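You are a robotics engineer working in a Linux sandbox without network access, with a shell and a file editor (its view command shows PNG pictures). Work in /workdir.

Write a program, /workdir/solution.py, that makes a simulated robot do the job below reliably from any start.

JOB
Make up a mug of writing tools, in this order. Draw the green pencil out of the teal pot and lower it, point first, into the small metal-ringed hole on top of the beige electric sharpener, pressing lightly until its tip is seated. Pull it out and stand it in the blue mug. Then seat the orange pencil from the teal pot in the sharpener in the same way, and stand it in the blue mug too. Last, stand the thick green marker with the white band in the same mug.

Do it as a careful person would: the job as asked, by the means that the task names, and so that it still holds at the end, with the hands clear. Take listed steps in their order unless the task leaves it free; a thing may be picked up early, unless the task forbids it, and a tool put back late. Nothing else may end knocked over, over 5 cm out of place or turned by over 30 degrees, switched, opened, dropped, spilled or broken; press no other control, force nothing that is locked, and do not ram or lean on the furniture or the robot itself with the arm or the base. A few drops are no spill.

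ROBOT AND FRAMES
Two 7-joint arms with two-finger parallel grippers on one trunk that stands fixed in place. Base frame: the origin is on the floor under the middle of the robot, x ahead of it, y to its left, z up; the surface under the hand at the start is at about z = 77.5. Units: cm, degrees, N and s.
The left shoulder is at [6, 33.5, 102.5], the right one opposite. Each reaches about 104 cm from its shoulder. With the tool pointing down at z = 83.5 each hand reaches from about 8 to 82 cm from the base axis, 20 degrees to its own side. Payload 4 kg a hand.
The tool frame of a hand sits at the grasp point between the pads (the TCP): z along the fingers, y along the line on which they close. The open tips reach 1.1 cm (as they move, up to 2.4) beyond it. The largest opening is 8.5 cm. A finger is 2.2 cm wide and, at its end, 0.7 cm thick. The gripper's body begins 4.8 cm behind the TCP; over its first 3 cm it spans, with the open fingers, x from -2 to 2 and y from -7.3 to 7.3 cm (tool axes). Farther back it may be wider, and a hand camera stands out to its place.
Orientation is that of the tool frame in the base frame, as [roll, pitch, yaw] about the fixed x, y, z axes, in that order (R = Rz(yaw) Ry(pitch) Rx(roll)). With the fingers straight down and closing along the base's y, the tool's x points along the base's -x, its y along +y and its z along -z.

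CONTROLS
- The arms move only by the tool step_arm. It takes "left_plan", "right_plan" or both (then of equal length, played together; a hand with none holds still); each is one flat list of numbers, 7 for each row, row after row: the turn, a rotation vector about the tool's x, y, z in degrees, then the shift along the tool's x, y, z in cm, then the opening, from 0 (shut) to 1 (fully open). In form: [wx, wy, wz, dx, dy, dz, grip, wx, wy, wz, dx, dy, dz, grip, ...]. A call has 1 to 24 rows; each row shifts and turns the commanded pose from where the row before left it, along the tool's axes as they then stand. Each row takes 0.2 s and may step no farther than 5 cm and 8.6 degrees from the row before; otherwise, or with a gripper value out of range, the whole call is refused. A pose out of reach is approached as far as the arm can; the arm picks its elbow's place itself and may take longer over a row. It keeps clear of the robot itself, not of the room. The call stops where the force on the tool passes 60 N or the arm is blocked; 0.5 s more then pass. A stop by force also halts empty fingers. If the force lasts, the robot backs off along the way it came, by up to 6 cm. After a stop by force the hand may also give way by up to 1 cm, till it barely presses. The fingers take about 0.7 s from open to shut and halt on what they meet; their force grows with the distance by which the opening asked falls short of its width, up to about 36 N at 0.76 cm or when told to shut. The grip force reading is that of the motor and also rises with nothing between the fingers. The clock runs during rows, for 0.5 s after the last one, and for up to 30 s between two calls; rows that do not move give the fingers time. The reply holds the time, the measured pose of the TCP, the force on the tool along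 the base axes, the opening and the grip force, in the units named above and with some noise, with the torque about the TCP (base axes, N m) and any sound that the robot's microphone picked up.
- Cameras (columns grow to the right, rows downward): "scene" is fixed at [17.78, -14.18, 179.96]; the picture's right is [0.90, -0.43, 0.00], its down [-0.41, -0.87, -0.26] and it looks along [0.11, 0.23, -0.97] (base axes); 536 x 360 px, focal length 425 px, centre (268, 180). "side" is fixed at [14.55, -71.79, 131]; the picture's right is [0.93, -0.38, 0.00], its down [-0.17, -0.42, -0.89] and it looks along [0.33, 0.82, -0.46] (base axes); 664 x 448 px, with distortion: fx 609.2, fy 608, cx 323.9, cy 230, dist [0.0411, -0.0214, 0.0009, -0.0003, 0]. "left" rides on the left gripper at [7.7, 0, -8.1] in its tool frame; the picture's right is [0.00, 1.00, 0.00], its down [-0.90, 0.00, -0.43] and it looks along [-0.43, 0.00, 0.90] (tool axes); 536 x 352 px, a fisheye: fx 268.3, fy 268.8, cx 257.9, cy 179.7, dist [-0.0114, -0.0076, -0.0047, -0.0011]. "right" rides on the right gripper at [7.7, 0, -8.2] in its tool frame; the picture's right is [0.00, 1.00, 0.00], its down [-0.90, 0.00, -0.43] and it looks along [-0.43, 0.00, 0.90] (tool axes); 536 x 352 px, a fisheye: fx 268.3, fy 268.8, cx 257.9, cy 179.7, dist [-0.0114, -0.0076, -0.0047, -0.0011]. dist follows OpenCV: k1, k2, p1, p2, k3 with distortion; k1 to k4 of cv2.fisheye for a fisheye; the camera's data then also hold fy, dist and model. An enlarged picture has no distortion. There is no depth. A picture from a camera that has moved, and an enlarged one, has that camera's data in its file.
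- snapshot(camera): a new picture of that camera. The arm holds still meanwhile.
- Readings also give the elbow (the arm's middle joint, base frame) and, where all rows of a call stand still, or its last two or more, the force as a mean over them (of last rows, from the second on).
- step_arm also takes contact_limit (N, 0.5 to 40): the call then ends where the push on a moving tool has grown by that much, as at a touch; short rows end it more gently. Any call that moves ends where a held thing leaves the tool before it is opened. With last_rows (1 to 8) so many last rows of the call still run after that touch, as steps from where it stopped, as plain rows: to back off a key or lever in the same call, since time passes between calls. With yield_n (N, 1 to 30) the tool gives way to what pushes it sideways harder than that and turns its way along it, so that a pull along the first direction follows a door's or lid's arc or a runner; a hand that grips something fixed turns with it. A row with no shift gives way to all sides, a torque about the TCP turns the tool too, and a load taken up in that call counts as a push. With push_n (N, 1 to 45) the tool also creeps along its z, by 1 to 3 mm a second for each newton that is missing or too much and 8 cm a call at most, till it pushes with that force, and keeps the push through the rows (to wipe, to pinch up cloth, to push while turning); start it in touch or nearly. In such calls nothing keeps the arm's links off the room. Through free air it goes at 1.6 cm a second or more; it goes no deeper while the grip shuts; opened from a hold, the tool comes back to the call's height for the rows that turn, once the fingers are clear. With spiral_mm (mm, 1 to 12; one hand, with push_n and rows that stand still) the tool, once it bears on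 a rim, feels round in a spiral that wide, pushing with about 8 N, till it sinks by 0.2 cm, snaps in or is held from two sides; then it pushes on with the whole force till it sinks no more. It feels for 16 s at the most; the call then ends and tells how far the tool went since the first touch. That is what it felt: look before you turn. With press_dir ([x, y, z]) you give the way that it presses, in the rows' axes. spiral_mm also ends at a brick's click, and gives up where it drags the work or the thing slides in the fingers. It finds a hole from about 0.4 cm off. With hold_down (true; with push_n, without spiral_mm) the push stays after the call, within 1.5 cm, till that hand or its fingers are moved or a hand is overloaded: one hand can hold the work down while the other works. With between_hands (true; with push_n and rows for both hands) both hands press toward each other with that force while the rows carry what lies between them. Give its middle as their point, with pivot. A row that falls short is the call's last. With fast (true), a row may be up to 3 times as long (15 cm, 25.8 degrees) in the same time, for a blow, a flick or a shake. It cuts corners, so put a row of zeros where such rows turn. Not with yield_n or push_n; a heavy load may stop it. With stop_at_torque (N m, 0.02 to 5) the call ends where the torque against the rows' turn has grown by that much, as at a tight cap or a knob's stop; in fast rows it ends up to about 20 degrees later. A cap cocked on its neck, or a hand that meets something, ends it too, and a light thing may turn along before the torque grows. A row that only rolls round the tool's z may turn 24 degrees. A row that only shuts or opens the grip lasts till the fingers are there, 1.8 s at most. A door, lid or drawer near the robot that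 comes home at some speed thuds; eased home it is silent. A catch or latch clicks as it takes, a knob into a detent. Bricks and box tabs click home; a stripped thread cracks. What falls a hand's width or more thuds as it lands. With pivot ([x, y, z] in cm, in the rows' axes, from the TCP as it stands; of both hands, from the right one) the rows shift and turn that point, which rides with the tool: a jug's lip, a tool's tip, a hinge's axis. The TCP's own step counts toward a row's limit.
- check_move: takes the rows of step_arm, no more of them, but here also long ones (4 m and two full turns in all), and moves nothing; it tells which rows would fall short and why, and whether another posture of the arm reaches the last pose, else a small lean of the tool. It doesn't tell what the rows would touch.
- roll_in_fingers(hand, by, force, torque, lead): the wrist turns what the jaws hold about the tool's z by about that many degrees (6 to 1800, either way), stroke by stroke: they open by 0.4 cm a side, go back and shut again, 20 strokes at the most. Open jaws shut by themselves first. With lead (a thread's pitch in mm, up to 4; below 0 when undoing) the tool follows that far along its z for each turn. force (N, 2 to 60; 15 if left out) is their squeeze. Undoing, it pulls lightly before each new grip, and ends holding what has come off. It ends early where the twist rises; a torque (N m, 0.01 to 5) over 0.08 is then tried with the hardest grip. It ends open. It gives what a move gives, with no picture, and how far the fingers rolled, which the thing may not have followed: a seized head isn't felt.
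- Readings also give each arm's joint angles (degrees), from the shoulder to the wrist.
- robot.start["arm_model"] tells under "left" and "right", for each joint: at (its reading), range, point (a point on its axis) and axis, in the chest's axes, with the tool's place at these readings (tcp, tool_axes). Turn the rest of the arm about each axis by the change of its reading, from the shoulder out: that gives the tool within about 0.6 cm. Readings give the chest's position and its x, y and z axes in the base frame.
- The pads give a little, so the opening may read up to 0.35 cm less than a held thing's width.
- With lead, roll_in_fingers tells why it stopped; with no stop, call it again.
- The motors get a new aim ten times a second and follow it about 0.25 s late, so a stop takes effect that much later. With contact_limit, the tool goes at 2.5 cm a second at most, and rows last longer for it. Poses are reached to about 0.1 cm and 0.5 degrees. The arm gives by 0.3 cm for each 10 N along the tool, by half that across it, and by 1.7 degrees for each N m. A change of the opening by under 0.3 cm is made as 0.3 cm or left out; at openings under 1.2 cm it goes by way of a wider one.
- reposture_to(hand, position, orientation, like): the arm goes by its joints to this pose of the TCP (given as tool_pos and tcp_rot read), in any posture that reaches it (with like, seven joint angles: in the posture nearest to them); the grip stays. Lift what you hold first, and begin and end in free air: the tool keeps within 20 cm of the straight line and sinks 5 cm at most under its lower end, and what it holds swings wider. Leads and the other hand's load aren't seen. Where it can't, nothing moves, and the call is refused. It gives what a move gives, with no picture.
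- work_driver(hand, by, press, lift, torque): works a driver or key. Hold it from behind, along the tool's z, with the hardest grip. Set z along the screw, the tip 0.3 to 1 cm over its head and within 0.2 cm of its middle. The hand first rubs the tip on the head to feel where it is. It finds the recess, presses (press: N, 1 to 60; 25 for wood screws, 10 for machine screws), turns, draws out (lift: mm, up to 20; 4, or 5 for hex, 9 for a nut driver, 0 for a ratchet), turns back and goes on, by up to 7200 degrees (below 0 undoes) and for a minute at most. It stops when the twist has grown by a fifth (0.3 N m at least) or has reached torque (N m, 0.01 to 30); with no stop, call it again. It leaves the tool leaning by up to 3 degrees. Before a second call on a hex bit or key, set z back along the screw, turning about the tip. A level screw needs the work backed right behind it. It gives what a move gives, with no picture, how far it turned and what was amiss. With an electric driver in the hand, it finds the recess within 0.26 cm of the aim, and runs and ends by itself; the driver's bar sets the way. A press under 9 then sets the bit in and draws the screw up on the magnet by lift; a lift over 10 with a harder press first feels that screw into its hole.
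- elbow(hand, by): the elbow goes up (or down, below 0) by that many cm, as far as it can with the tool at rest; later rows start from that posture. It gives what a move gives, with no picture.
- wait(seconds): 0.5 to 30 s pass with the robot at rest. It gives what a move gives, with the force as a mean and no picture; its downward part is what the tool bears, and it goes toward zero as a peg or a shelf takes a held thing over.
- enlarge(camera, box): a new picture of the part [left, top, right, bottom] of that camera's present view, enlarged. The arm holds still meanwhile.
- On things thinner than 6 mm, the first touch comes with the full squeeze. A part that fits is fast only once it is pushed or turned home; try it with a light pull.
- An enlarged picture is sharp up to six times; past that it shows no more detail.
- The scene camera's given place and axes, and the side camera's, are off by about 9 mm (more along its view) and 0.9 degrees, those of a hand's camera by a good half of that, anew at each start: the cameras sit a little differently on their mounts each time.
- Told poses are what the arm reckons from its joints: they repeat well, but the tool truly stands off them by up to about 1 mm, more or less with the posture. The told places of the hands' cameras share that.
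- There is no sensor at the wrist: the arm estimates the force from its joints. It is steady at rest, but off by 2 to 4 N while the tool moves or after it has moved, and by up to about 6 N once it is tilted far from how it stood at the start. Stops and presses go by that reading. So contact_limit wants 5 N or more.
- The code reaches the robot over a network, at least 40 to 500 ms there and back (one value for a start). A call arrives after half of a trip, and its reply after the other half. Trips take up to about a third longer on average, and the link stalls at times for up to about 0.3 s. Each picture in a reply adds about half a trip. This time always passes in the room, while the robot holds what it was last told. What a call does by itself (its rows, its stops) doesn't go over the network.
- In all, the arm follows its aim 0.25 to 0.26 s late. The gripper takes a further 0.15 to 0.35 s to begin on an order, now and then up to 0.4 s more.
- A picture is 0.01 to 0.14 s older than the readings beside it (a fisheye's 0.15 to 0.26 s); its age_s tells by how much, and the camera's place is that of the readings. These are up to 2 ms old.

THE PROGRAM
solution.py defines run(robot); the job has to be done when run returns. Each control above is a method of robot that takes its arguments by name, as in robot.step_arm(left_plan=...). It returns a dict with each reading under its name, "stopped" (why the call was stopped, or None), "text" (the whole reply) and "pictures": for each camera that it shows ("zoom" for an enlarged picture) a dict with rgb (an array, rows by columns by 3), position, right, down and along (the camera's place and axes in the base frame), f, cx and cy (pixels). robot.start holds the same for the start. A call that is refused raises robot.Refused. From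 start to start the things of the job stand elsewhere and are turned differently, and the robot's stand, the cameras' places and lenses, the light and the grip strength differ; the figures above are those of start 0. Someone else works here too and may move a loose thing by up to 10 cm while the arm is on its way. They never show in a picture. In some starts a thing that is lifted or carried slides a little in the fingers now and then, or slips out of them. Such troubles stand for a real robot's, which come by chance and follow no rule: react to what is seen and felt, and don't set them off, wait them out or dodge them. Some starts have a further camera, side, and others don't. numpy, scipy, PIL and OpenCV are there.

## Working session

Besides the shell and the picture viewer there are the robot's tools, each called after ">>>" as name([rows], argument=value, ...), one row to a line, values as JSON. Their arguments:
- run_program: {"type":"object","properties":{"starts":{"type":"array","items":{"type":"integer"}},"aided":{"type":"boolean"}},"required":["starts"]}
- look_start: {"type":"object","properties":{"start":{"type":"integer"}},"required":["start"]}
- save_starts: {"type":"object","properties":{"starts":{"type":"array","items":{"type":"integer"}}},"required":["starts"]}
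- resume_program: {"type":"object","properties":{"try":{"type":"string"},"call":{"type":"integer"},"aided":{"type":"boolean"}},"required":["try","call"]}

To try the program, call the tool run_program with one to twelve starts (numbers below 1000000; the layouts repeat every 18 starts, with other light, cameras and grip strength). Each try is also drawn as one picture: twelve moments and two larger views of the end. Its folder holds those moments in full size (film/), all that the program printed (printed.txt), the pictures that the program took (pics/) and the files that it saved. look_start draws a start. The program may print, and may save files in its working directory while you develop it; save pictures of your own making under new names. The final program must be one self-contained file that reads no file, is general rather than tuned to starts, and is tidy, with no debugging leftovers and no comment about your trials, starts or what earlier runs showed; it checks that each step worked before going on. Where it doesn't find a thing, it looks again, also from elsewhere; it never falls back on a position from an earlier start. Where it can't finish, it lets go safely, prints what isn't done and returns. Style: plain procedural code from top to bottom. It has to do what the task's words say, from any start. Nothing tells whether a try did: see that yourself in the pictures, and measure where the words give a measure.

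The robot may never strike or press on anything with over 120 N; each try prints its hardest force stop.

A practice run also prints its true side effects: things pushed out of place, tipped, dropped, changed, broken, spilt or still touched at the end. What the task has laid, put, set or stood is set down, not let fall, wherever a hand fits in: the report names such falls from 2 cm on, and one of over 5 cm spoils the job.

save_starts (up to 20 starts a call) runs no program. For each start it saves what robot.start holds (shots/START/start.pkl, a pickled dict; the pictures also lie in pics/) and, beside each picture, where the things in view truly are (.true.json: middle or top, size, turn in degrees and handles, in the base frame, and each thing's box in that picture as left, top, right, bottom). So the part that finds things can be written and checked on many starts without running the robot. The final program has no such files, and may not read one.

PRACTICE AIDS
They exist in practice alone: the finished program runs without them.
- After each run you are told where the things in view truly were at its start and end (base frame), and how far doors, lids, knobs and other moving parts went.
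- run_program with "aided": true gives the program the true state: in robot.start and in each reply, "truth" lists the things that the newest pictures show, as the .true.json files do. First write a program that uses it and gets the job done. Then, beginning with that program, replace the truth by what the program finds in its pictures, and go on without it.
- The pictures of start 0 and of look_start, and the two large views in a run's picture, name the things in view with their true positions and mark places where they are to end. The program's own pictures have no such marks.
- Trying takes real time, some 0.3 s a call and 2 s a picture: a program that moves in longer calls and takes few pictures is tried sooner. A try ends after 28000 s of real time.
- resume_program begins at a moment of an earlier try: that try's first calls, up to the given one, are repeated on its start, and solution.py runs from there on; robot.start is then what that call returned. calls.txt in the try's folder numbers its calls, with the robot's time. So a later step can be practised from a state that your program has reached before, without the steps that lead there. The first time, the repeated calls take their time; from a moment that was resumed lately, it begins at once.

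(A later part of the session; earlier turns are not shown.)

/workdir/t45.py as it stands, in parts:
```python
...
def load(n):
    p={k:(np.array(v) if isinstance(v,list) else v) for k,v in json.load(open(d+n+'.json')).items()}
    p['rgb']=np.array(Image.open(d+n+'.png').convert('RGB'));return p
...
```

View /workdir/v/a.png

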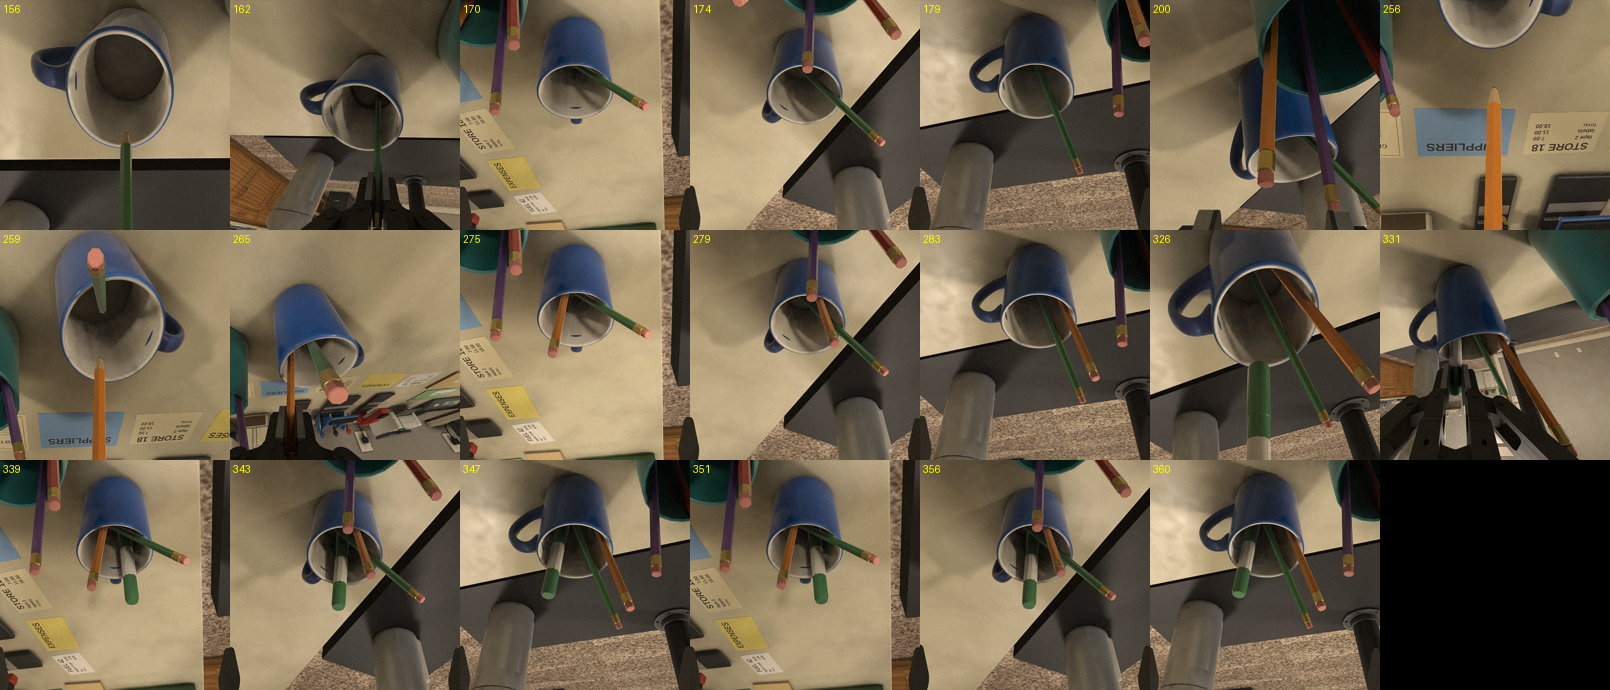

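View /workdir/runs/023_start31000/film.png

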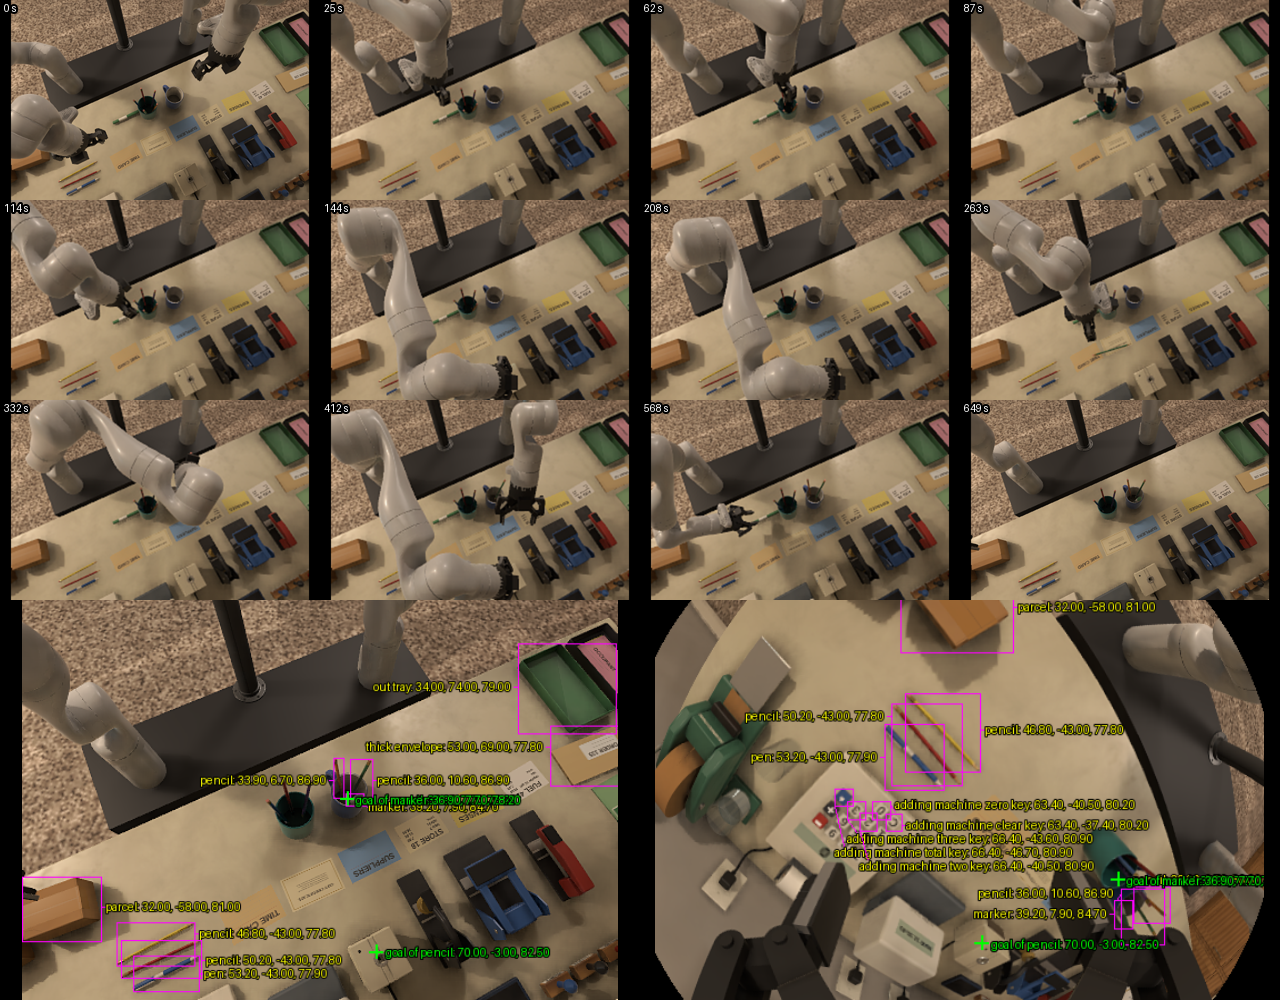

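>>> run_program(starts=[31009,31010,31011,31012,31013,31014,31015,31016,31017])

```text
start 31009: the program ran to its end; ended at 433 s after 311 calls; force stops 0; side effects: none; picture: runs/024_start31009/film.png
truly, at the start (base frame, cm): pencil middle [38.7, -2.0, 86.7], turned -36.0 degrees; pencil sharpener hole top [70.0, 2.0, 82.5], turned -90.0 degrees; mug blue top [33.3, 42.7, 78.2], turned -93.0 degrees; pencil middle [38.7, 2.0, 86.7], turned 36.0 degrees; marker middle [34.0, -10.5, 78.2], turned 180.0 degrees; pencil middle [35.0, -3.2, 86.7], turned -108.0 degrees; mug middle [33.2, 40.9, 82.2], turned -93.0 degrees; pencil middle [32.6, 0.0, 86.7], turned 180.0 degrees; store receipt middle [50.5, 25.5, 77.5], turned -88.0 degrees; pencil middle [35.0, 3.2, 86.7], turned 108.0 degrees; expense card middle [50.5, 40.0, 77.5], turned -93.0 degrees; hole punch lever middle [68.3, 32.0, 83.3], turned to -0.0 degrees (shut 0.0, open 11.0); teal pencil pot middle [36.0, 0.0, 82.5], turned 180.0 degrees; time card middle [50.5, -17.5, 77.5], turned -87.0 degrees; index card middle [50.5, 11.5, 77.5], turned -90.0 degrees; seal embosser lever middle [69.1, 17.0, 83.8], turned to -0.0 degrees (shut 0.0, open 11.0)
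truly, at the end (base frame, cm): pencil middle [30.3, 43.5, 86.9], turned -85.0 degrees; pencil sharpener hole top [70.0, 2.0, 82.5], turned -90.0 degrees; mug blue top [33.3, 42.7, 78.2], turned -93.0 degrees; pencil middle [31.4, 40.3, 86.9], turned 43.0 degrees; marker middle [35.4, 41.9, 84.7], turned 73.0 degrees; parcel middle [32.0, -53.0, 81.0], turned -95.0 degrees; pencil middle [46.8, -38.0, 77.8], turned 2.0 degrees; pencil middle [50.2, -38.0, 77.8], turned 178.0 degrees; pen middle [53.2, -38.0, 77.9], turned 0.0 degrees; thick envelope middle [53.0, 74.0, 77.8], turned -94.0 degrees; out tray middle [34.0, 79.0, 79.0], turned 0.0 degrees; adding machine total key middle [66.4, -41.7, 80.9], slid to -0.0 (shut 0.0, open 0.3); adding machine zero key middle [63.4, -35.4, 80.2], slid to -0.0 (shut 0.0, open 0.3); fuel receipt middle [51.0, 54.0, 77.5], turned -86.0 degrees; adding machine three key middle [66.4, -38.6, 80.9], slid to -0.0 (shut 0.0, open 0.3); adding machine two key middle [66.4, -35.5, 80.9], slid to -0.0 (shut 0.0, open 0.3)
truly, parts that move: hole punch lever turns from 0 (shut) to 11 (open) degrees: -0 at the start, -0 to -0 on the way, -0 at the end; seal embosser lever turns from 0 (shut) to 11 (open) degrees: -0 at the start, -0 to -0 on the way, -0 at the end; adding machine clear key slides from 0 (shut) to 3 (open) mm: -0 at the start, -0 to -0 on the way, -0 at the end; adding machine one key slides from 0 (shut) to 3 (open) mm: -0 at the start, -0 to -0 on the way, -0 at the end; adding machine four key slides from 0 (shut) to 3 (open) mm: -0 at the start, -0 to -0 on the way, -0 at the end; adding machine seven key slides from 0 (shut) to 3 (open) mm: -0 at the start, -0 to -0 on the way, -0 at the end; adding machine five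 key slides from 0 (shut) to 3 (open) mm: -0 at the start, -0 to -0 on the way, -0 at the end; adding machine two key slides from 0 (shut) to 3 (open) mm: -0 at the start, -0 to -0 on the way, -0 at the end
Both pencils were seated in the sharpener, and all three things stand in the mug.

start 31010: the program ran to its end; ended at 553 s after 384 calls; force stops 0; side effects: none; picture: runs/024_start31010/film.png
truly, at the start (base frame, cm): pencil middle [38.7, -2.0, 86.7], turned -36.0 degrees; pencil sharpener hole top [70.0, 2.0, 82.5], turned -90.0 degrees; mug blue top [28.2, 14.7, 78.2], turned 140.0 degrees; pencil middle [38.7, 2.0, 86.7], turned 36.0 degrees; marker middle [34.0, -10.5, 78.2], turned 180.0 degrees; time card middle [50.5, -17.5, 77.5], turned -87.0 degrees; adding machine clear key middle [63.4, -32.4, 80.2], slid to -0.0 (shut 0.0, open 0.3); pencil middle [50.2, -38.0, 77.8], turned 178.0 degrees; pencil middle [46.8, -38.0, 77.8], turned 2.0 degrees; pencil middle [35.0, -3.2, 86.7], turned -108.0 degrees; pen middle [53.2, -38.0, 77.9], turned 0.0 degrees; adding machine one key middle [66.4, -32.4, 80.9], slid to -0.0 (shut 0.0, open 0.3); adding machine zero key middle [63.4, -35.5, 80.2], slid to -0.0 (shut 0.0, open 0.3); pencil middle [35.0, 3.2, 86.7], turned 108.0 degrees; adding machine two key middle [66.4, -35.5, 80.9], slid to -0.0 (shut 0.0, open 0.3); adding machine four key middle [69.4, -32.4, 81.6], slid to -0.0 (shut 0.0, open 0.3)
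truly, at the end (base frame, cm): pencil middle [28.2, 17.9, 86.9], turned -50.0 degrees; pencil sharpener hole top [70.0, 2.0, 82.5], turned -90.0 degrees; mug blue top [28.2, 14.7, 78.2], turned 140.0 degrees; pencil middle [25.1, 15.3, 86.9], turned -3.0 degrees; marker middle [30.5, 14.5, 84.7], turned 149.0 degrees; parcel middle [32.0, -53.0, 81.0], turned -95.0 degrees; pencil middle [46.8, -38.0, 77.8], turned 2.0 degrees; pencil middle [50.2, -38.0, 77.8], turned 178.0 degrees; pen middle [53.2, -38.0, 77.9], turned 0.0 degrees; thick envelope middle [53.0, 74.0, 77.8], turned -94.0 degrees; out tray middle [34.0, 79.0, 79.0], turned 0.0 degrees; adding machine total key middle [66.4, -41.7, 80.9], slid to -0.0 (shut 0.0, open 0.3); adding machine zero key middle [63.4, -35.5, 80.2], slid to -0.0 (shut 0.0, open 0.3); adding machine three key middle [66.4, -38.6, 80.9], slid to -0.0 (shut 0.0, open 0.3); fuel receipt middle [51.0, 54.0, 77.5], turned -86.0 degrees; adding machine two key middle [66.4, -35.5, 80.9], slid to -0.0 (shut 0.0, open 0.3)
truly, parts that move: adding machine clear key slides from 0 (shut) to 3 (open) mm: -0 at the start, -0 to -0 on the way, -0 at the end; adding machine one key slides from 0 (shut) to 3 (open) mm: -0 at the start, -0 to -0 on the way, -0 at the end; adding machine zero key slides from 0 (shut) to 3 (open) mm: -0 at the start, -0 to -0 on the way, -0 at the end; adding machine two key slides from 0 (shut) to 3 (open) mm: -0 at the start, -0 to -0 on the way, -0 at the end; adding machine four key slides from 0 (shut) to 3 (open) mm: -0 at the start, -0 to -0 on the way, -0 at the end; adding machine five key slides from 0 (shut) to 3 (open) mm: -0 at the start, -0 to -0 on the way, -0 at the end; adding machine three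 key slides from 0 (shut) to 3 (open) mm: -0 at the start, -0 to -0 on the way, -0 at the end; adding machine total key slides from 0 (shut) to 3 (open) mm: -0 at the start, -0 to -0 on the way, -0 at the end
green pencil: the sharpener's ring was not in view
Both pencils were seated in the sharpener, and all three things stand in the mug.

start 31011: the program ran to its end; ended at 699 s after 529 calls; force stops 0; side effects: none; picture: runs/024_start31011/film.png
truly, at the start (base frame, cm): pencil middle [43.7, -7.0, 86.7], turned -36.0 degrees; pencil sharpener hole top [75.0, -3.0, 82.5], turned -90.0 degrees; mug blue top [39.5, 10.0, 78.2], turned 53.0 degrees; pencil middle [43.7, -3.0, 86.7], turned 36.0 degrees; marker middle [39.0, -15.5, 78.2], turned 180.0 degrees; pencil middle [40.0, -1.8, 86.7], turned 108.0 degrees; mug middle [40.6, 11.4, 82.2], turned 53.0 degrees; pencil middle [37.6, -5.0, 86.7], turned 180.0 degrees; pencil middle [40.0, -8.2, 86.7], turned -108.0 degrees; teal pencil pot middle [41.0, -5.0, 82.5], turned 180.0 degrees; index card middle [55.5, 6.5, 77.5], turned -90.0 degrees; store receipt middle [55.5, 20.5, 77.5], turned -88.0 degrees; time card middle [55.5, -22.5, 77.5], turned -87.0 degrees; pencil middle [51.8, -43.0, 77.8], turned 2.0 degrees; pencil middle [55.2, -43.0, 77.8], turned 178.0 degrees; pen middle [58.2, -43.0, 77.9], turned 0.0 degrees
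truly, at the end (base frame, cm): pencil middle [39.4, 13.1, 86.9], turned -126.0 degrees; pencil sharpener hole top [75.0, -3.0, 82.5], turned -90.0 degrees; mug blue top [39.5, 10.0, 78.2], turned 53.0 degrees; pencil middle [42.4, 11.2, 86.9], turned 62.0 degrees; marker middle [39.5, 7.8, 84.7], turned 110.0 degrees; parcel middle [37.0, -58.0, 81.0], turned -95.0 degrees; pencil middle [51.8, -43.0, 77.8], turned 2.0 degrees; out tray middle [39.0, 74.0, 79.0], turned 0.0 degrees; pencil middle [55.2, -43.0, 77.8], turned 178.0 degrees; pen middle [58.2, -43.0, 77.9], turned 0.0 degrees; thick envelope middle [58.0, 69.0, 77.8], turned -94.0 degrees
truly, parts that move: adding machine clear key slides from 0 (shut) to 3 (open) mm: -0 at the start, -0 to -0 on the way, -0 at the end; adding machine zero key slides from 0 (shut) to 3 (open) mm: -0 at the start, -0 to -0 on the way, -0 at the end; adding machine one key slides from 0 (shut) to 3 (open) mm: -0 at the start, -0 to -0 on the way, -0 at the end; adding machine two key slides from 0 (shut) to 3 (open) mm: -0 at the start, -0 to -0 on the way, -0 at the end; adding machine three key slides from 0 (shut) to 3 (open) mm: -0 at the start, -0 to -0 on the way, -0 at the end; adding machine total key slides from 0 (shut) to 3 (open) mm: -0 at the start, -0 to -0 on the way, -0 at the end; adding machine four key slides from 0 (shut) to 3 (open) mm: -0 at the start, -0 to -0 on the way, -0 at the end; adding machine five key slides from 0 (shut) to 3 (open) mm: -0 at the start, -0 to -0 on the way, -0 at the end
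green pencil: stopped in row 12 (right hand): the held thing left the tool; the commanded pose is now the measured one
Both pencils were seated in the sharpener, and all three things stand in the mug.

start 31012: the program ran to its end; ended at 516 s after 374 calls; force stops 0; side effects: none; picture: runs/024_start31012/film.png
truly, at the start (base frame, cm): pencil middle [38.7, -12.0, 86.7], turned -36.0 degrees; pencil sharpener hole top [70.0, -8.0, 82.5], turned -90.0 degrees; mug blue top [27.4, 27.6, 78.2], turned 161.0 degrees; pencil middle [38.7, -8.0, 86.7], turned 36.0 degrees; marker middle [34.0, -20.5, 78.2], turned 180.0 degrees; pencil middle [34.9, -13.2, 86.7], turned -108.0 degrees; pencil middle [35.0, -6.8, 86.7], turned 108.0 degrees; time card middle [50.5, -27.5, 77.5], turned -87.0 degrees; pencil middle [32.6, -10.0, 86.7], turned 180.0 degrees; pencil middle [46.8, -48.0, 77.8], turned 2.0 degrees; pencil middle [50.2, -48.0, 77.8], turned 178.0 degrees; index card middle [50.5, 1.5, 77.5], turned -90.0 degrees; store receipt middle [50.5, 15.5, 77.5], turned -88.0 degrees; pen middle [53.2, -48.0, 77.9], turned 0.0 degrees; adding machine clear key middle [63.4, -42.4, 80.2], slid to -0.0 (shut 0.0, open 0.3); teal pencil pot middle [36.0, -10.0, 82.5], turned 180.0 degrees
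truly, at the end (base frame, cm): pencil middle [24.3, 27.6, 86.9], turned 80.0 degrees; pencil sharpener hole top [70.0, -8.0, 82.5], turned -90.0 degrees; mug blue top [27.4, 27.6, 78.2], turned 161.0 degrees; pencil middle [26.7, 24.6, 86.9], turned 72.0 degrees; marker middle [29.5, 27.3, 84.7], turned 134.0 degrees; out tray middle [34.0, 69.0, 79.0], turned 0.0 degrees; pencil middle [46.8, -48.0, 77.8], turned 2.0 degrees; pencil middle [50.2, -48.0, 77.8], turned 178.0 degrees; pen middle [53.2, -48.0, 77.9], turned 0.0 degrees; thick envelope middle [53.0, 64.0, 77.8], turned -94.0 degrees; adding machine zero key middle [63.4, -45.5, 80.2], slid to -0.0 (shut 0.0, open 0.3); adding machine clear key middle [63.4, -42.4, 80.2], slid to -0.0 (shut 0.0, open 0.3); adding machine two key middle [66.4, -45.5, 80.9], slid to -0.0 (shut 0.0, open 0.3); adding machine one key middle [66.4, -42.4, 80.9], slid to -0.0 (shut 0.0, open 0.3); adding machine three key middle [66.4, -48.6, 80.9], slid to -0.0 (shut 0.0, open 0.3); parcel middle [32.0, -63.0, 81.0], turned -95.0 degrees
truly, parts that move: adding machine clear key slides from 0 (shut) to 3 (open) mm: -0 at the start, -0 to -0 on the way, -0 at the end; adding machine zero key slides from 0 (shut) to 3 (open) mm: -0 at the start, -0 to -0 on the way, -0 at the end; adding machine one key slides from 0 (shut) to 3 (open) mm: -0 at the start, -0 to -0 on the way, -0 at the end; seal embosser lever turns from 0 (shut) to 11 (open) degrees: -0 at the start, -0 to -0 on the way, -0 at the end; adding machine two key slides from 0 (shut) to 3 (open) mm: -0 at the start, -0 to -0 on the way, -0 at the end; adding machine three key slides from 0 (shut) to 3 (open) mm: -0 at the start, -0 to -0 on the way, -0 at the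 end; adding machine total key slides from 0 (shut) to 3 (open) mm: -0 at the start, -0 to -0 on the way, -0 at the end; adding machine four key slides from 0 (shut) to 3 (open) mm: -0 at the start, -0 to -0 on the way, -0 at the end
Both pencils were seated in the sharpener, and all three things stand in the mug.

start 31013: the program ran to its end; ended at 438 s after 316 calls; force stops 0; side effects: none; picture: runs/024_start31013/film.png
truly, at the start (base frame, cm): pencil middle [38.7, -7.0, 86.7], turned -36.0 degrees; pencil sharpener hole top [70.0, -3.0, 82.5], turned -90.0 degrees; mug blue top [30.2, 21.6, 78.2], turned 119.0 degrees; pencil middle [38.7, -3.0, 86.7], turned 36.0 degrees; marker middle [34.0, -15.5, 78.2], turned 180.0 degrees; store receipt middle [50.5, 20.5, 77.5], turned -88.0 degrees; seal embosser lever middle [69.1, 12.0, 83.8], turned to -0.0 degrees (shut 0.0, open 11.0); pencil middle [35.0, -8.2, 86.7], turned -108.0 degrees; hole punch lever middle [68.4, 27.0, 83.3], turned to -0.0 degrees (shut 0.0, open 11.0); time card middle [50.5, -22.5, 77.5], turned -87.0 degrees; index card middle [50.5, 6.5, 77.5], turned -90.0 degrees; pencil middle [35.0, -1.8, 86.7], turned 108.0 degrees; pencil middle [32.6, -5.0, 86.7], turned 180.0 degrees; mug middle [29.4, 23.2, 82.2], turned 119.0 degrees; expense card middle [50.5, 35.0, 77.5], turned -93.0 degrees; gift certificate middle [50.5, -8.0, 77.5], turned -92.0 degrees
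truly, at the end (base frame, cm): pencil middle [27.1, 21.8, 86.9], turned 62.0 degrees; pencil sharpener hole top [70.0, -3.0, 82.5], turned -90.0 degrees; mug blue top [30.2, 21.6, 78.2], turned 119.0 degrees; pencil middle [29.2, 18.6, 86.9], turned 68.0 degrees; marker middle [32.4, 22.4, 84.7], turned 111.0 degrees; pencil middle [46.8, -43.0, 77.8], turned 2.0 degrees; pencil middle [50.2, -43.0, 77.8], turned 178.0 degrees; pen middle [53.2, -43.0, 77.9], turned 0.0 degrees; out tray middle [34.0, 74.0, 79.0], turned 0.0 degrees; parcel middle [32.0, -58.0, 81.0], turned -95.0 degrees; thick envelope middle [53.0, 69.0, 77.8], turned -94.0 degrees; adding machine zero key middle [63.4, -40.5, 80.2], slid to -0.0 (shut 0.0, open 0.3); adding machine clear key middle [63.4, -37.4, 80.2], slid to -0.0 (shut 0.0, open 0.3); adding machine three key middle [66.4, -43.6, 80.9], slid to -0.0 (shut 0.0, open 0.3); adding machine total key middle [66.4, -46.7, 80.9], slid to -0.0 (shut 0.0, open 0.3); adding machine two key middle [66.4, -40.5, 80.9], slid to -0.0 (shut 0.0, open 0.3)
truly, parts that move: seal embosser lever turns from 0 (shut) to 11 (open) degrees: -0 at the start, -0 to -0 on the way, -0 at the end; hole punch lever turns from 0 (shut) to 11 (open) degrees: -0 at the start, -0 to -0 on the way, -0 at the end; adding machine clear key slides from 0 (shut) to 3 (open) mm: -0 at the start, -0 to -0 on the way, -0 at the end; adding machine one key slides from 0 (shut) to 3 (open) mm: -0 at the start, -0 to -0 on the way, -0 at the end; adding machine zero key slides from 0 (shut) to 3 (open) mm: -0 at the start, -0 to -0 on the way, -0 at the end; adding machine four key slides from 0 (shut) to 3 (open) mm: -0 at the start, -0 to -0 on the way, -0 at the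 end; adding machine seven key slides from 0 (shut) to 3 (open) mm: -0 at the start, -0 to -0 on the way, -0 at the end; adding machine three key slides from 0 (shut) to 3 (open) mm: -0 at the start, -0 to -0 on the way, -0 at the end
Both pencils were seated in the sharpener, and all three things stand in the mug.

start 31014: the program ran to its end; ended at 411 s after 324 calls; force stops 0; side effects: none; picture: runs/024_start31014/film.png
truly, at the start (base frame, cm): pencil middle [43.7, -7.0, 86.7], turned -36.0 degrees; pencil sharpener hole top [75.0, -3.0, 82.5], turned -90.0 degrees; mug blue top [28.3, 31.7, 78.2], turned -10.0 degrees; pencil middle [43.7, -3.0, 86.7], turned 36.0 degrees; marker middle [39.0, -15.5, 78.2], turned 180.0 degrees; pencil middle [40.0, -8.2, 86.7], turned -108.0 degrees; pencil middle [40.0, -1.8, 86.7], turned 108.0 degrees; pencil middle [37.6, -5.0, 86.7], turned 180.0 degrees; teal pencil pot middle [41.0, -5.0, 82.5], turned 180.0 degrees; store receipt middle [55.5, 20.5, 77.5], turned -88.0 degrees; index card middle [55.5, 6.5, 77.5], turned -90.0 degrees; mug middle [30.1, 31.4, 82.2], turned -10.0 degrees; time card middle [55.5, -22.5, 77.5], turned -87.0 degrees; gift certificate middle [55.5, -8.0, 77.5], turned -92.0 degrees; expense card middle [55.5, 35.0, 77.5], turned -93.0 degrees; seal embosser lever middle [74.1, 12.0, 83.8], turned to -0.0 degrees (shut 0.0, open 11.0)
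truly, at the end (base frame, cm): pencil middle [29.9, 34.4, 86.9], turned 10.0 degrees; pencil sharpener hole top [75.0, -3.0, 82.5], turned -90.0 degrees; mug blue top [28.3, 31.7, 78.2], turned -10.0 degrees; pencil middle [31.3, 30.7, 86.9], turned 48.0 degrees; marker middle [26.9, 29.8, 84.7], turned 77.0 degrees; parcel middle [37.0, -58.0, 81.0], turned -95.0 degrees; pencil middle [51.8, -43.0, 77.8], turned 2.0 degrees; out tray middle [39.0, 74.0, 79.0], turned 0.0 degrees; pencil middle [55.2, -43.0, 77.8], turned 178.0 degrees; pen middle [58.2, -43.0, 77.9], turned 0.0 degrees; thick envelope middle [58.0, 69.0, 77.8], turned -94.0 degrees
truly, parts that move: seal embosser lever turns from 0 (shut) to 11 (open) degrees: -0 at the start, -0 to -0 on the way, -0 at the end; adding machine clear key slides from 0 (shut) to 3 (open) mm: -0 at the start, -0 to -0 on the way, -0 at the end; adding machine four key slides from 0 (shut) to 3 (open) mm: -0 at the start, -0 to -0 on the way, -0 at the end; adding machine seven key slides from 0 (shut) to 3 (open) mm: -0 at the start, -0 to -0 on the way, -0 at the end; adding machine one key slides from 0 (shut) to 3 (open) mm: -0 at the start, -0 to -0 on the way, -0 at the end; adding machine five key slides from 0 (shut) to 3 (open) mm: -0 at the start, -0 to -0 on the way, -0 at the end; adding machine eight key slides from 0 (shut) to 3 (open) mm: -0 at the start, -0 to -0 on the way, -0 at the end; hole punch lever turns from 0 (shut) to 11 (open) degrees: -0 at the start, -0 to -0 on the way, -0 at the end
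Both pencils were seated in the sharpener, and all three things stand in the mug.

start 31015: the program ran to its end; ended at 427 s after 331 calls; force stops 0; side effects: none; picture: runs/024_start31015/film.png
truly, at the start (base frame, cm): pencil middle [38.7, -7.0, 86.7], turned -36.0 degrees; pencil sharpener hole top [70.0, -3.0, 82.5], turned -90.0 degrees; mug blue top [23.6, 12.3, 78.2], turned 75.0 degrees; pencil middle [38.7, -3.0, 86.7], turned 36.0 degrees; marker middle [34.0, -15.5, 78.2], turned 180.0 degrees; pencil middle [35.0, -1.8, 86.7], turned 108.0 degrees; pencil middle [32.6, -5.0, 86.7], turned 180.0 degrees; pencil middle [35.0, -8.2, 86.7], turned -108.0 degrees; index card middle [50.5, 6.5, 77.5], turned -90.0 degrees; teal pencil pot middle [36.0, -5.0, 82.5], turned 180.0 degrees; store receipt middle [50.5, 20.5, 77.5], turned -88.0 degrees; mug middle [24.1, 14.0, 82.2], turned 75.0 degrees; seal embosser lever middle [69.1, 12.0, 83.8], turned to -0.0 degrees (shut 0.0, open 11.0); gift certificate middle [50.5, -8.0, 77.5], turned -92.0 degrees; pencil sharpener middle [70.0, -3.0, 82.5], turned -90.0 degrees; time card middle [50.5, -22.5, 77.5], turned -87.0 degrees
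truly, at the end (base frame, cm): pencil middle [20.4, 12.5, 86.9], turned 82.0 degrees; pencil sharpener hole top [70.0, -3.0, 82.5], turned -90.0 degrees; mug blue top [23.6, 12.3, 78.2], turned 75.0 degrees; pencil middle [22.1, 9.6, 86.9], turned 57.0 degrees; marker middle [25.8, 12.9, 84.7], turned 131.0 degrees; pencil middle [46.8, -43.0, 77.8], turned 2.0 degrees; pencil middle [50.2, -43.0, 77.8], turned 178.0 degrees; pen middle [53.2, -43.0, 77.9], turned 0.0 degrees; parcel middle [32.0, -58.0, 81.0], turned -95.0 degrees; out tray middle [34.0, 74.0, 79.0], turned 0.0 degrees; thick envelope middle [53.0, 69.0, 77.8], turned -94.0 degrees; adding machine zero key middle [63.4, -40.4, 80.2], slid to -0.0 (shut 0.0, open 0.3); adding machine clear key middle [63.4, -37.3, 80.2], slid to -0.0 (shut 0.0, open 0.3); adding machine three key middle [66.4, -43.6, 80.9], slid to -0.0 (shut 0.0, open 0.3); adding machine total key middle [66.4, -46.7, 80.9], slid to -0.0 (shut 0.0, open 0.3); adding machine two key middle [66.4, -40.5, 80.9], slid to -0.0 (shut 0.0, open 0.3)
truly, parts that move: seal embosser lever turns from 0 (shut) to 11 (open) degrees: -0 at the start, -0 to -0 on the way, -0 at the end; adding machine clear key slides from 0 (shut) to 3 (open) mm: -0 at the start, -0 to -0 on the way, -0 at the end; adding machine four key slides from 0 (shut) to 3 (open) mm: -0 at the start, -0 to -0 on the way, -0 at the end; adding machine one key slides from 0 (shut) to 3 (open) mm: -0 at the start, -0 to -0 on the way, -0 at the end; adding machine seven key slides from 0 (shut) to 3 (open) mm: -0 at the start, -0 to -0 on the way, -0 at the end; hole punch lever turns from 0 (shut) to 11 (open) degrees: -0 at the start, -0 to -0 on the way, -0 at the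 end; adding machine zero key slides from 0 (shut) to 3 (open) mm: -0 at the start, -0 to -0 on the way, -0 at the end; adding machine three key slides from 0 (shut) to 3 (open) mm: -0 at the start, -0 to -0 on the way, -0 at the end
Both pencils were seated in the sharpener, and all three things stand in the mug.

start 31016: the program ran to its end; ended at 603 s after 449 calls; force stops 0; side effects: none; picture: runs/024_start31016/film.png
truly, at the start (base frame, cm): pencil middle [38.7, -12.0, 86.7], turned -36.0 degrees; pencil sharpener hole top [70.0, -8.0, 82.5], turned -90.0 degrees; mug blue top [28.2, 15.2, 78.2], turned 36.0 degrees; pencil middle [38.7, -8.0, 86.7], turned 36.0 degrees; marker middle [34.0, -20.5, 78.2], turned 180.0 degrees; pencil middle [35.0, -6.8, 86.7], turned 108.0 degrees; pencil middle [34.9, -13.2, 86.7], turned -108.0 degrees; time card middle [50.5, -27.5, 77.5], turned -87.0 degrees; store receipt middle [50.5, 15.5, 77.5], turned -88.0 degrees; mug middle [29.7, 16.2, 82.2], turned 36.0 degrees; index card middle [50.5, 1.5, 77.5], turned -90.0 degrees; pencil middle [32.6, -10.0, 86.7], turned 180.0 degrees; teal pencil pot middle [36.0, -10.0, 82.5], turned 180.0 degrees; seal embosser lever middle [69.1, 7.0, 83.8], turned to -0.0 degrees (shut 0.0, open 11.0); gift certificate middle [50.5, -13.0, 77.5], turned -92.0 degrees; adding machine clear key middle [63.4, -42.4, 80.2], slid to -0.0 (shut 0.0, open 0.3)
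truly, at the end (base frame, cm): pencil middle [25.1, 15.5, 86.9], turned 69.0 degrees; pencil sharpener hole top [70.0, -8.0, 82.5], turned -90.0 degrees; mug blue top [28.2, 15.2, 78.2], turned 36.0 degrees; pencil middle [27.3, 12.2, 86.9], turned 9.0 degrees; marker middle [30.6, 15.9, 84.7], turned 110.0 degrees; pencil middle [46.8, -48.0, 77.8], turned 2.0 degrees; pencil middle [50.2, -48.0, 77.8], turned 178.0 degrees; out tray middle [34.0, 69.0, 79.0], turned 0.0 degrees; pen middle [53.2, -48.0, 77.9], turned 0.0 degrees; thick envelope middle [53.0, 64.0, 77.8], turned -94.0 degrees; adding machine zero key middle [63.4, -45.5, 80.2], slid to -0.0 (shut 0.0, open 0.3); adding machine clear key middle [63.4, -42.4, 80.2], slid to -0.0 (shut 0.0, open 0.3); adding machine two key middle [66.4, -45.5, 80.9], slid to -0.0 (shut 0.0, open 0.3); adding machine one key middle [66.4, -42.4, 80.9], slid to -0.0 (shut 0.0, open 0.3); adding machine three key middle [66.4, -48.6, 80.9], slid to -0.0 (shut 0.0, open 0.3); parcel middle [32.0, -63.0, 81.0], turned -95.0 degrees
truly, parts that move: seal embosser lever turns from 0 (shut) to 11 (open) degrees: -0 at the start, -0 to -0 on the way, -0 at the end; adding machine clear key slides from 0 (shut) to 3 (open) mm: -0 at the start, -0 to -0 on the way, -0 at the end; adding machine one key slides from 0 (shut) to 3 (open) mm: -0 at the start, -0 to -0 on the way, -0 at the end; adding machine zero key slides from 0 (shut) to 3 (open) mm: -0 at the start, -0 to -0 on the way, -0 at the end; adding machine seven key slides from 0 (shut) to 3 (open) mm: -0 at the start, -0 to -0 on the way, -0 at the end; adding machine four key slides from 0 (shut) to 3 (open) mm: -0 at the start, -0 to -0 on the way, -0 at the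 end; hole punch lever turns from 0 (shut) to 11 (open) degrees: -0 at the start, -0 to -0 on the way, -0 at the end; adding machine two key slides from 0 (shut) to 3 (open) mm: -0 at the start, -0 to -0 on the way, -0 at the end
orange pencil: stopped in row 3 (right hand): the held thing left the tool; the commanded pose is now the measured one
orange pencil: the orange pencil is not where it was
Both pencils were seated in the sharpener, and all three things stand in the mug.

start 31017: the program ran to its end; ended at 454 s after 399 calls; force stops 0; side effects: none; picture: runs/024_start31017/film.png
truly, at the start (base frame, cm): pencil middle [38.7, -7.0, 86.7], turned -36.0 degrees; mug blue top [33.1, 29.9, 78.2], turned -102.0 degrees; pencil middle [38.7, -3.0, 86.7], turned 36.0 degrees; marker middle [34.0, -15.5, 78.2], turned 180.0 degrees; pencil middle [35.0, -8.2, 86.7], turned -108.0 degrees; pencil middle [32.6, -5.0, 86.7], turned 180.0 degrees; pencil middle [35.0, -1.8, 86.7], turned 108.0 degrees; teal pencil pot middle [36.0, -5.0, 82.5], turned 180.0 degrees; gift certificate middle [50.5, -8.0, 77.5], turned -92.0 degrees; time card middle [50.5, -22.5, 77.5], turned -87.0 degrees; mug middle [32.7, 28.1, 82.2], turned -102.0 degrees; store receipt middle [50.5, 20.5, 77.5], turned -88.0 degrees; index card middle [50.5, 6.5, 77.5], turned -90.0 degrees; pencil sharpener middle [70.0, -3.0, 82.5], turned -90.0 degrees; expense card middle [50.5, 35.0, 77.5], turned -93.0 degrees; seal embosser lever middle [69.1, 12.0, 83.8], turned to -0.0 degrees (shut 0.0, open 11.0)
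truly, at the end (base frame, cm): pencil middle [34.9, 32.5, 86.9], turned 33.0 degrees; mug blue top [33.1, 29.9, 78.2], turned -102.0 degrees; pencil middle [36.0, 28.8, 86.9], turned 42.0 degrees; marker middle [31.5, 28.1, 84.7], turned 74.0 degrees; pencil middle [46.8, -43.0, 77.8], turned 2.0 degrees; pencil middle [50.2, -43.0, 77.8], turned 178.0 degrees; pen middle [53.2, -43.0, 77.9], turned 0.0 degrees; parcel middle [32.0, -58.0, 81.0], turned -95.0 degrees; out tray middle [34.0, 74.0, 79.0], turned 0.0 degrees; thick envelope middle [53.0, 69.0, 77.8], turned -94.0 degrees; adding machine zero key middle [63.4, -40.5, 80.2], slid to -0.0 (shut 0.0, open 0.3); adding machine clear key middle [63.4, -37.4, 80.2], slid to -0.0 (shut 0.0, open 0.3); adding machine three key middle [66.4, -43.6, 80.9], slid to -0.0 (shut 0.0, open 0.3); adding machine total key middle [66.4, -46.7, 80.9], slid to -0.0 (shut 0.0, open 0.3); adding machine two key middle [66.4, -40.5, 80.9], slid to -0.0 (shut 0.0, open 0.3); adding machine one key middle [66.4, -37.4, 80.9], slid to -0.0 (shut 0.0, open 0.3)
truly, parts that move: seal embosser lever turns from 0 (shut) to 11 (open) degrees: -0 at the start, -0 to -0 on the way, -0 at the end; adding machine clear key slides from 0 (shut) to 3 (open) mm: -0 at the start, -0 to -0 on the way, -0 at the end; adding machine four key slides from 0 (shut) to 3 (open) mm: -0 at the start, -0 to -0 on the way, -0 at the end; adding machine one key slides from 0 (shut) to 3 (open) mm: -0 at the start, -0 to -0 on the way, -0 at the end; adding machine seven key slides from 0 (shut) to 3 (open) mm: -0 at the start, -0 to -0 on the way, -0 at the end; hole punch lever turns from 0 (shut) to 11 (open) degrees: -0 at the start, -0 to -0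 on the way, -0 at the end; adding machine five key slides from 0 (shut) to 3 (open) mm: -0 at the start, -0 to -0 on the way, -0 at the end; adding machine eight key slides from 0 (shut) to 3 (open) mm: -0 at the start, -0 to -0 on the way, -0 at the end
green pencil: the sharpener's ring was not in view
Both pencils were seated in the sharpener, and all three things stand in the mug.
```

```bash
cd /workdir && cat > t49.py <<'E'
import sys,glob,json,numpy as np
from PIL import Image,ImageDraw
def near(run,target,lim):
    out=[]
    for f in sorted(glob.glob(f'runs/{run}/pics/*_zoom.png')):
        j=json.load(open(f[:-3]+'json'));p=np.array(j['position'])
        d=np.array(j['along'])+np.array(j['right'])*(268-j['cx'])/j['f']+np.array(j['down'])*(268-j['cy'])/j['f'];d/=np.linalg.norm(d)
        if np.linalg.norm(np.cross(np.array(target)-p,d))<lim: out.append(f)
    return out
sel=near('024_start31010',[70,2,91],7)[2:16]+near('024_start31017',[70,-3,91],7)[2:16]
S=230;C=7
o=Image.new('RGB',(S*C,S*((len(sel)+C-1)//C)))
for i,f in enumerate(sel):
    im=Image.open(f).resize((S,S));ImageDraw.Draw(im).text((3,3),f[14:19]+' '+f.split('/')[-1][:3],fill=(255,255,0));o.paste(im,(S*(i%C),S*(i//C)))
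o.save('v/a.png')
E
python3 t49.py; ls runs/024_start31010; sed -n 75,82p runs/024_start31010/calls.txt | cut -c1-200
```

```text
calls.txt
film
film.png
pics
printed.txt
solution.py
75 95.4 s check_move
76 98.2 s step_arm
77 99.5 s wait
78 99.8 s enlarge
79 100.2 s check_move
80 102.2 s step_arm
81 103.5 s wait
82 103.8 s enlarge
```

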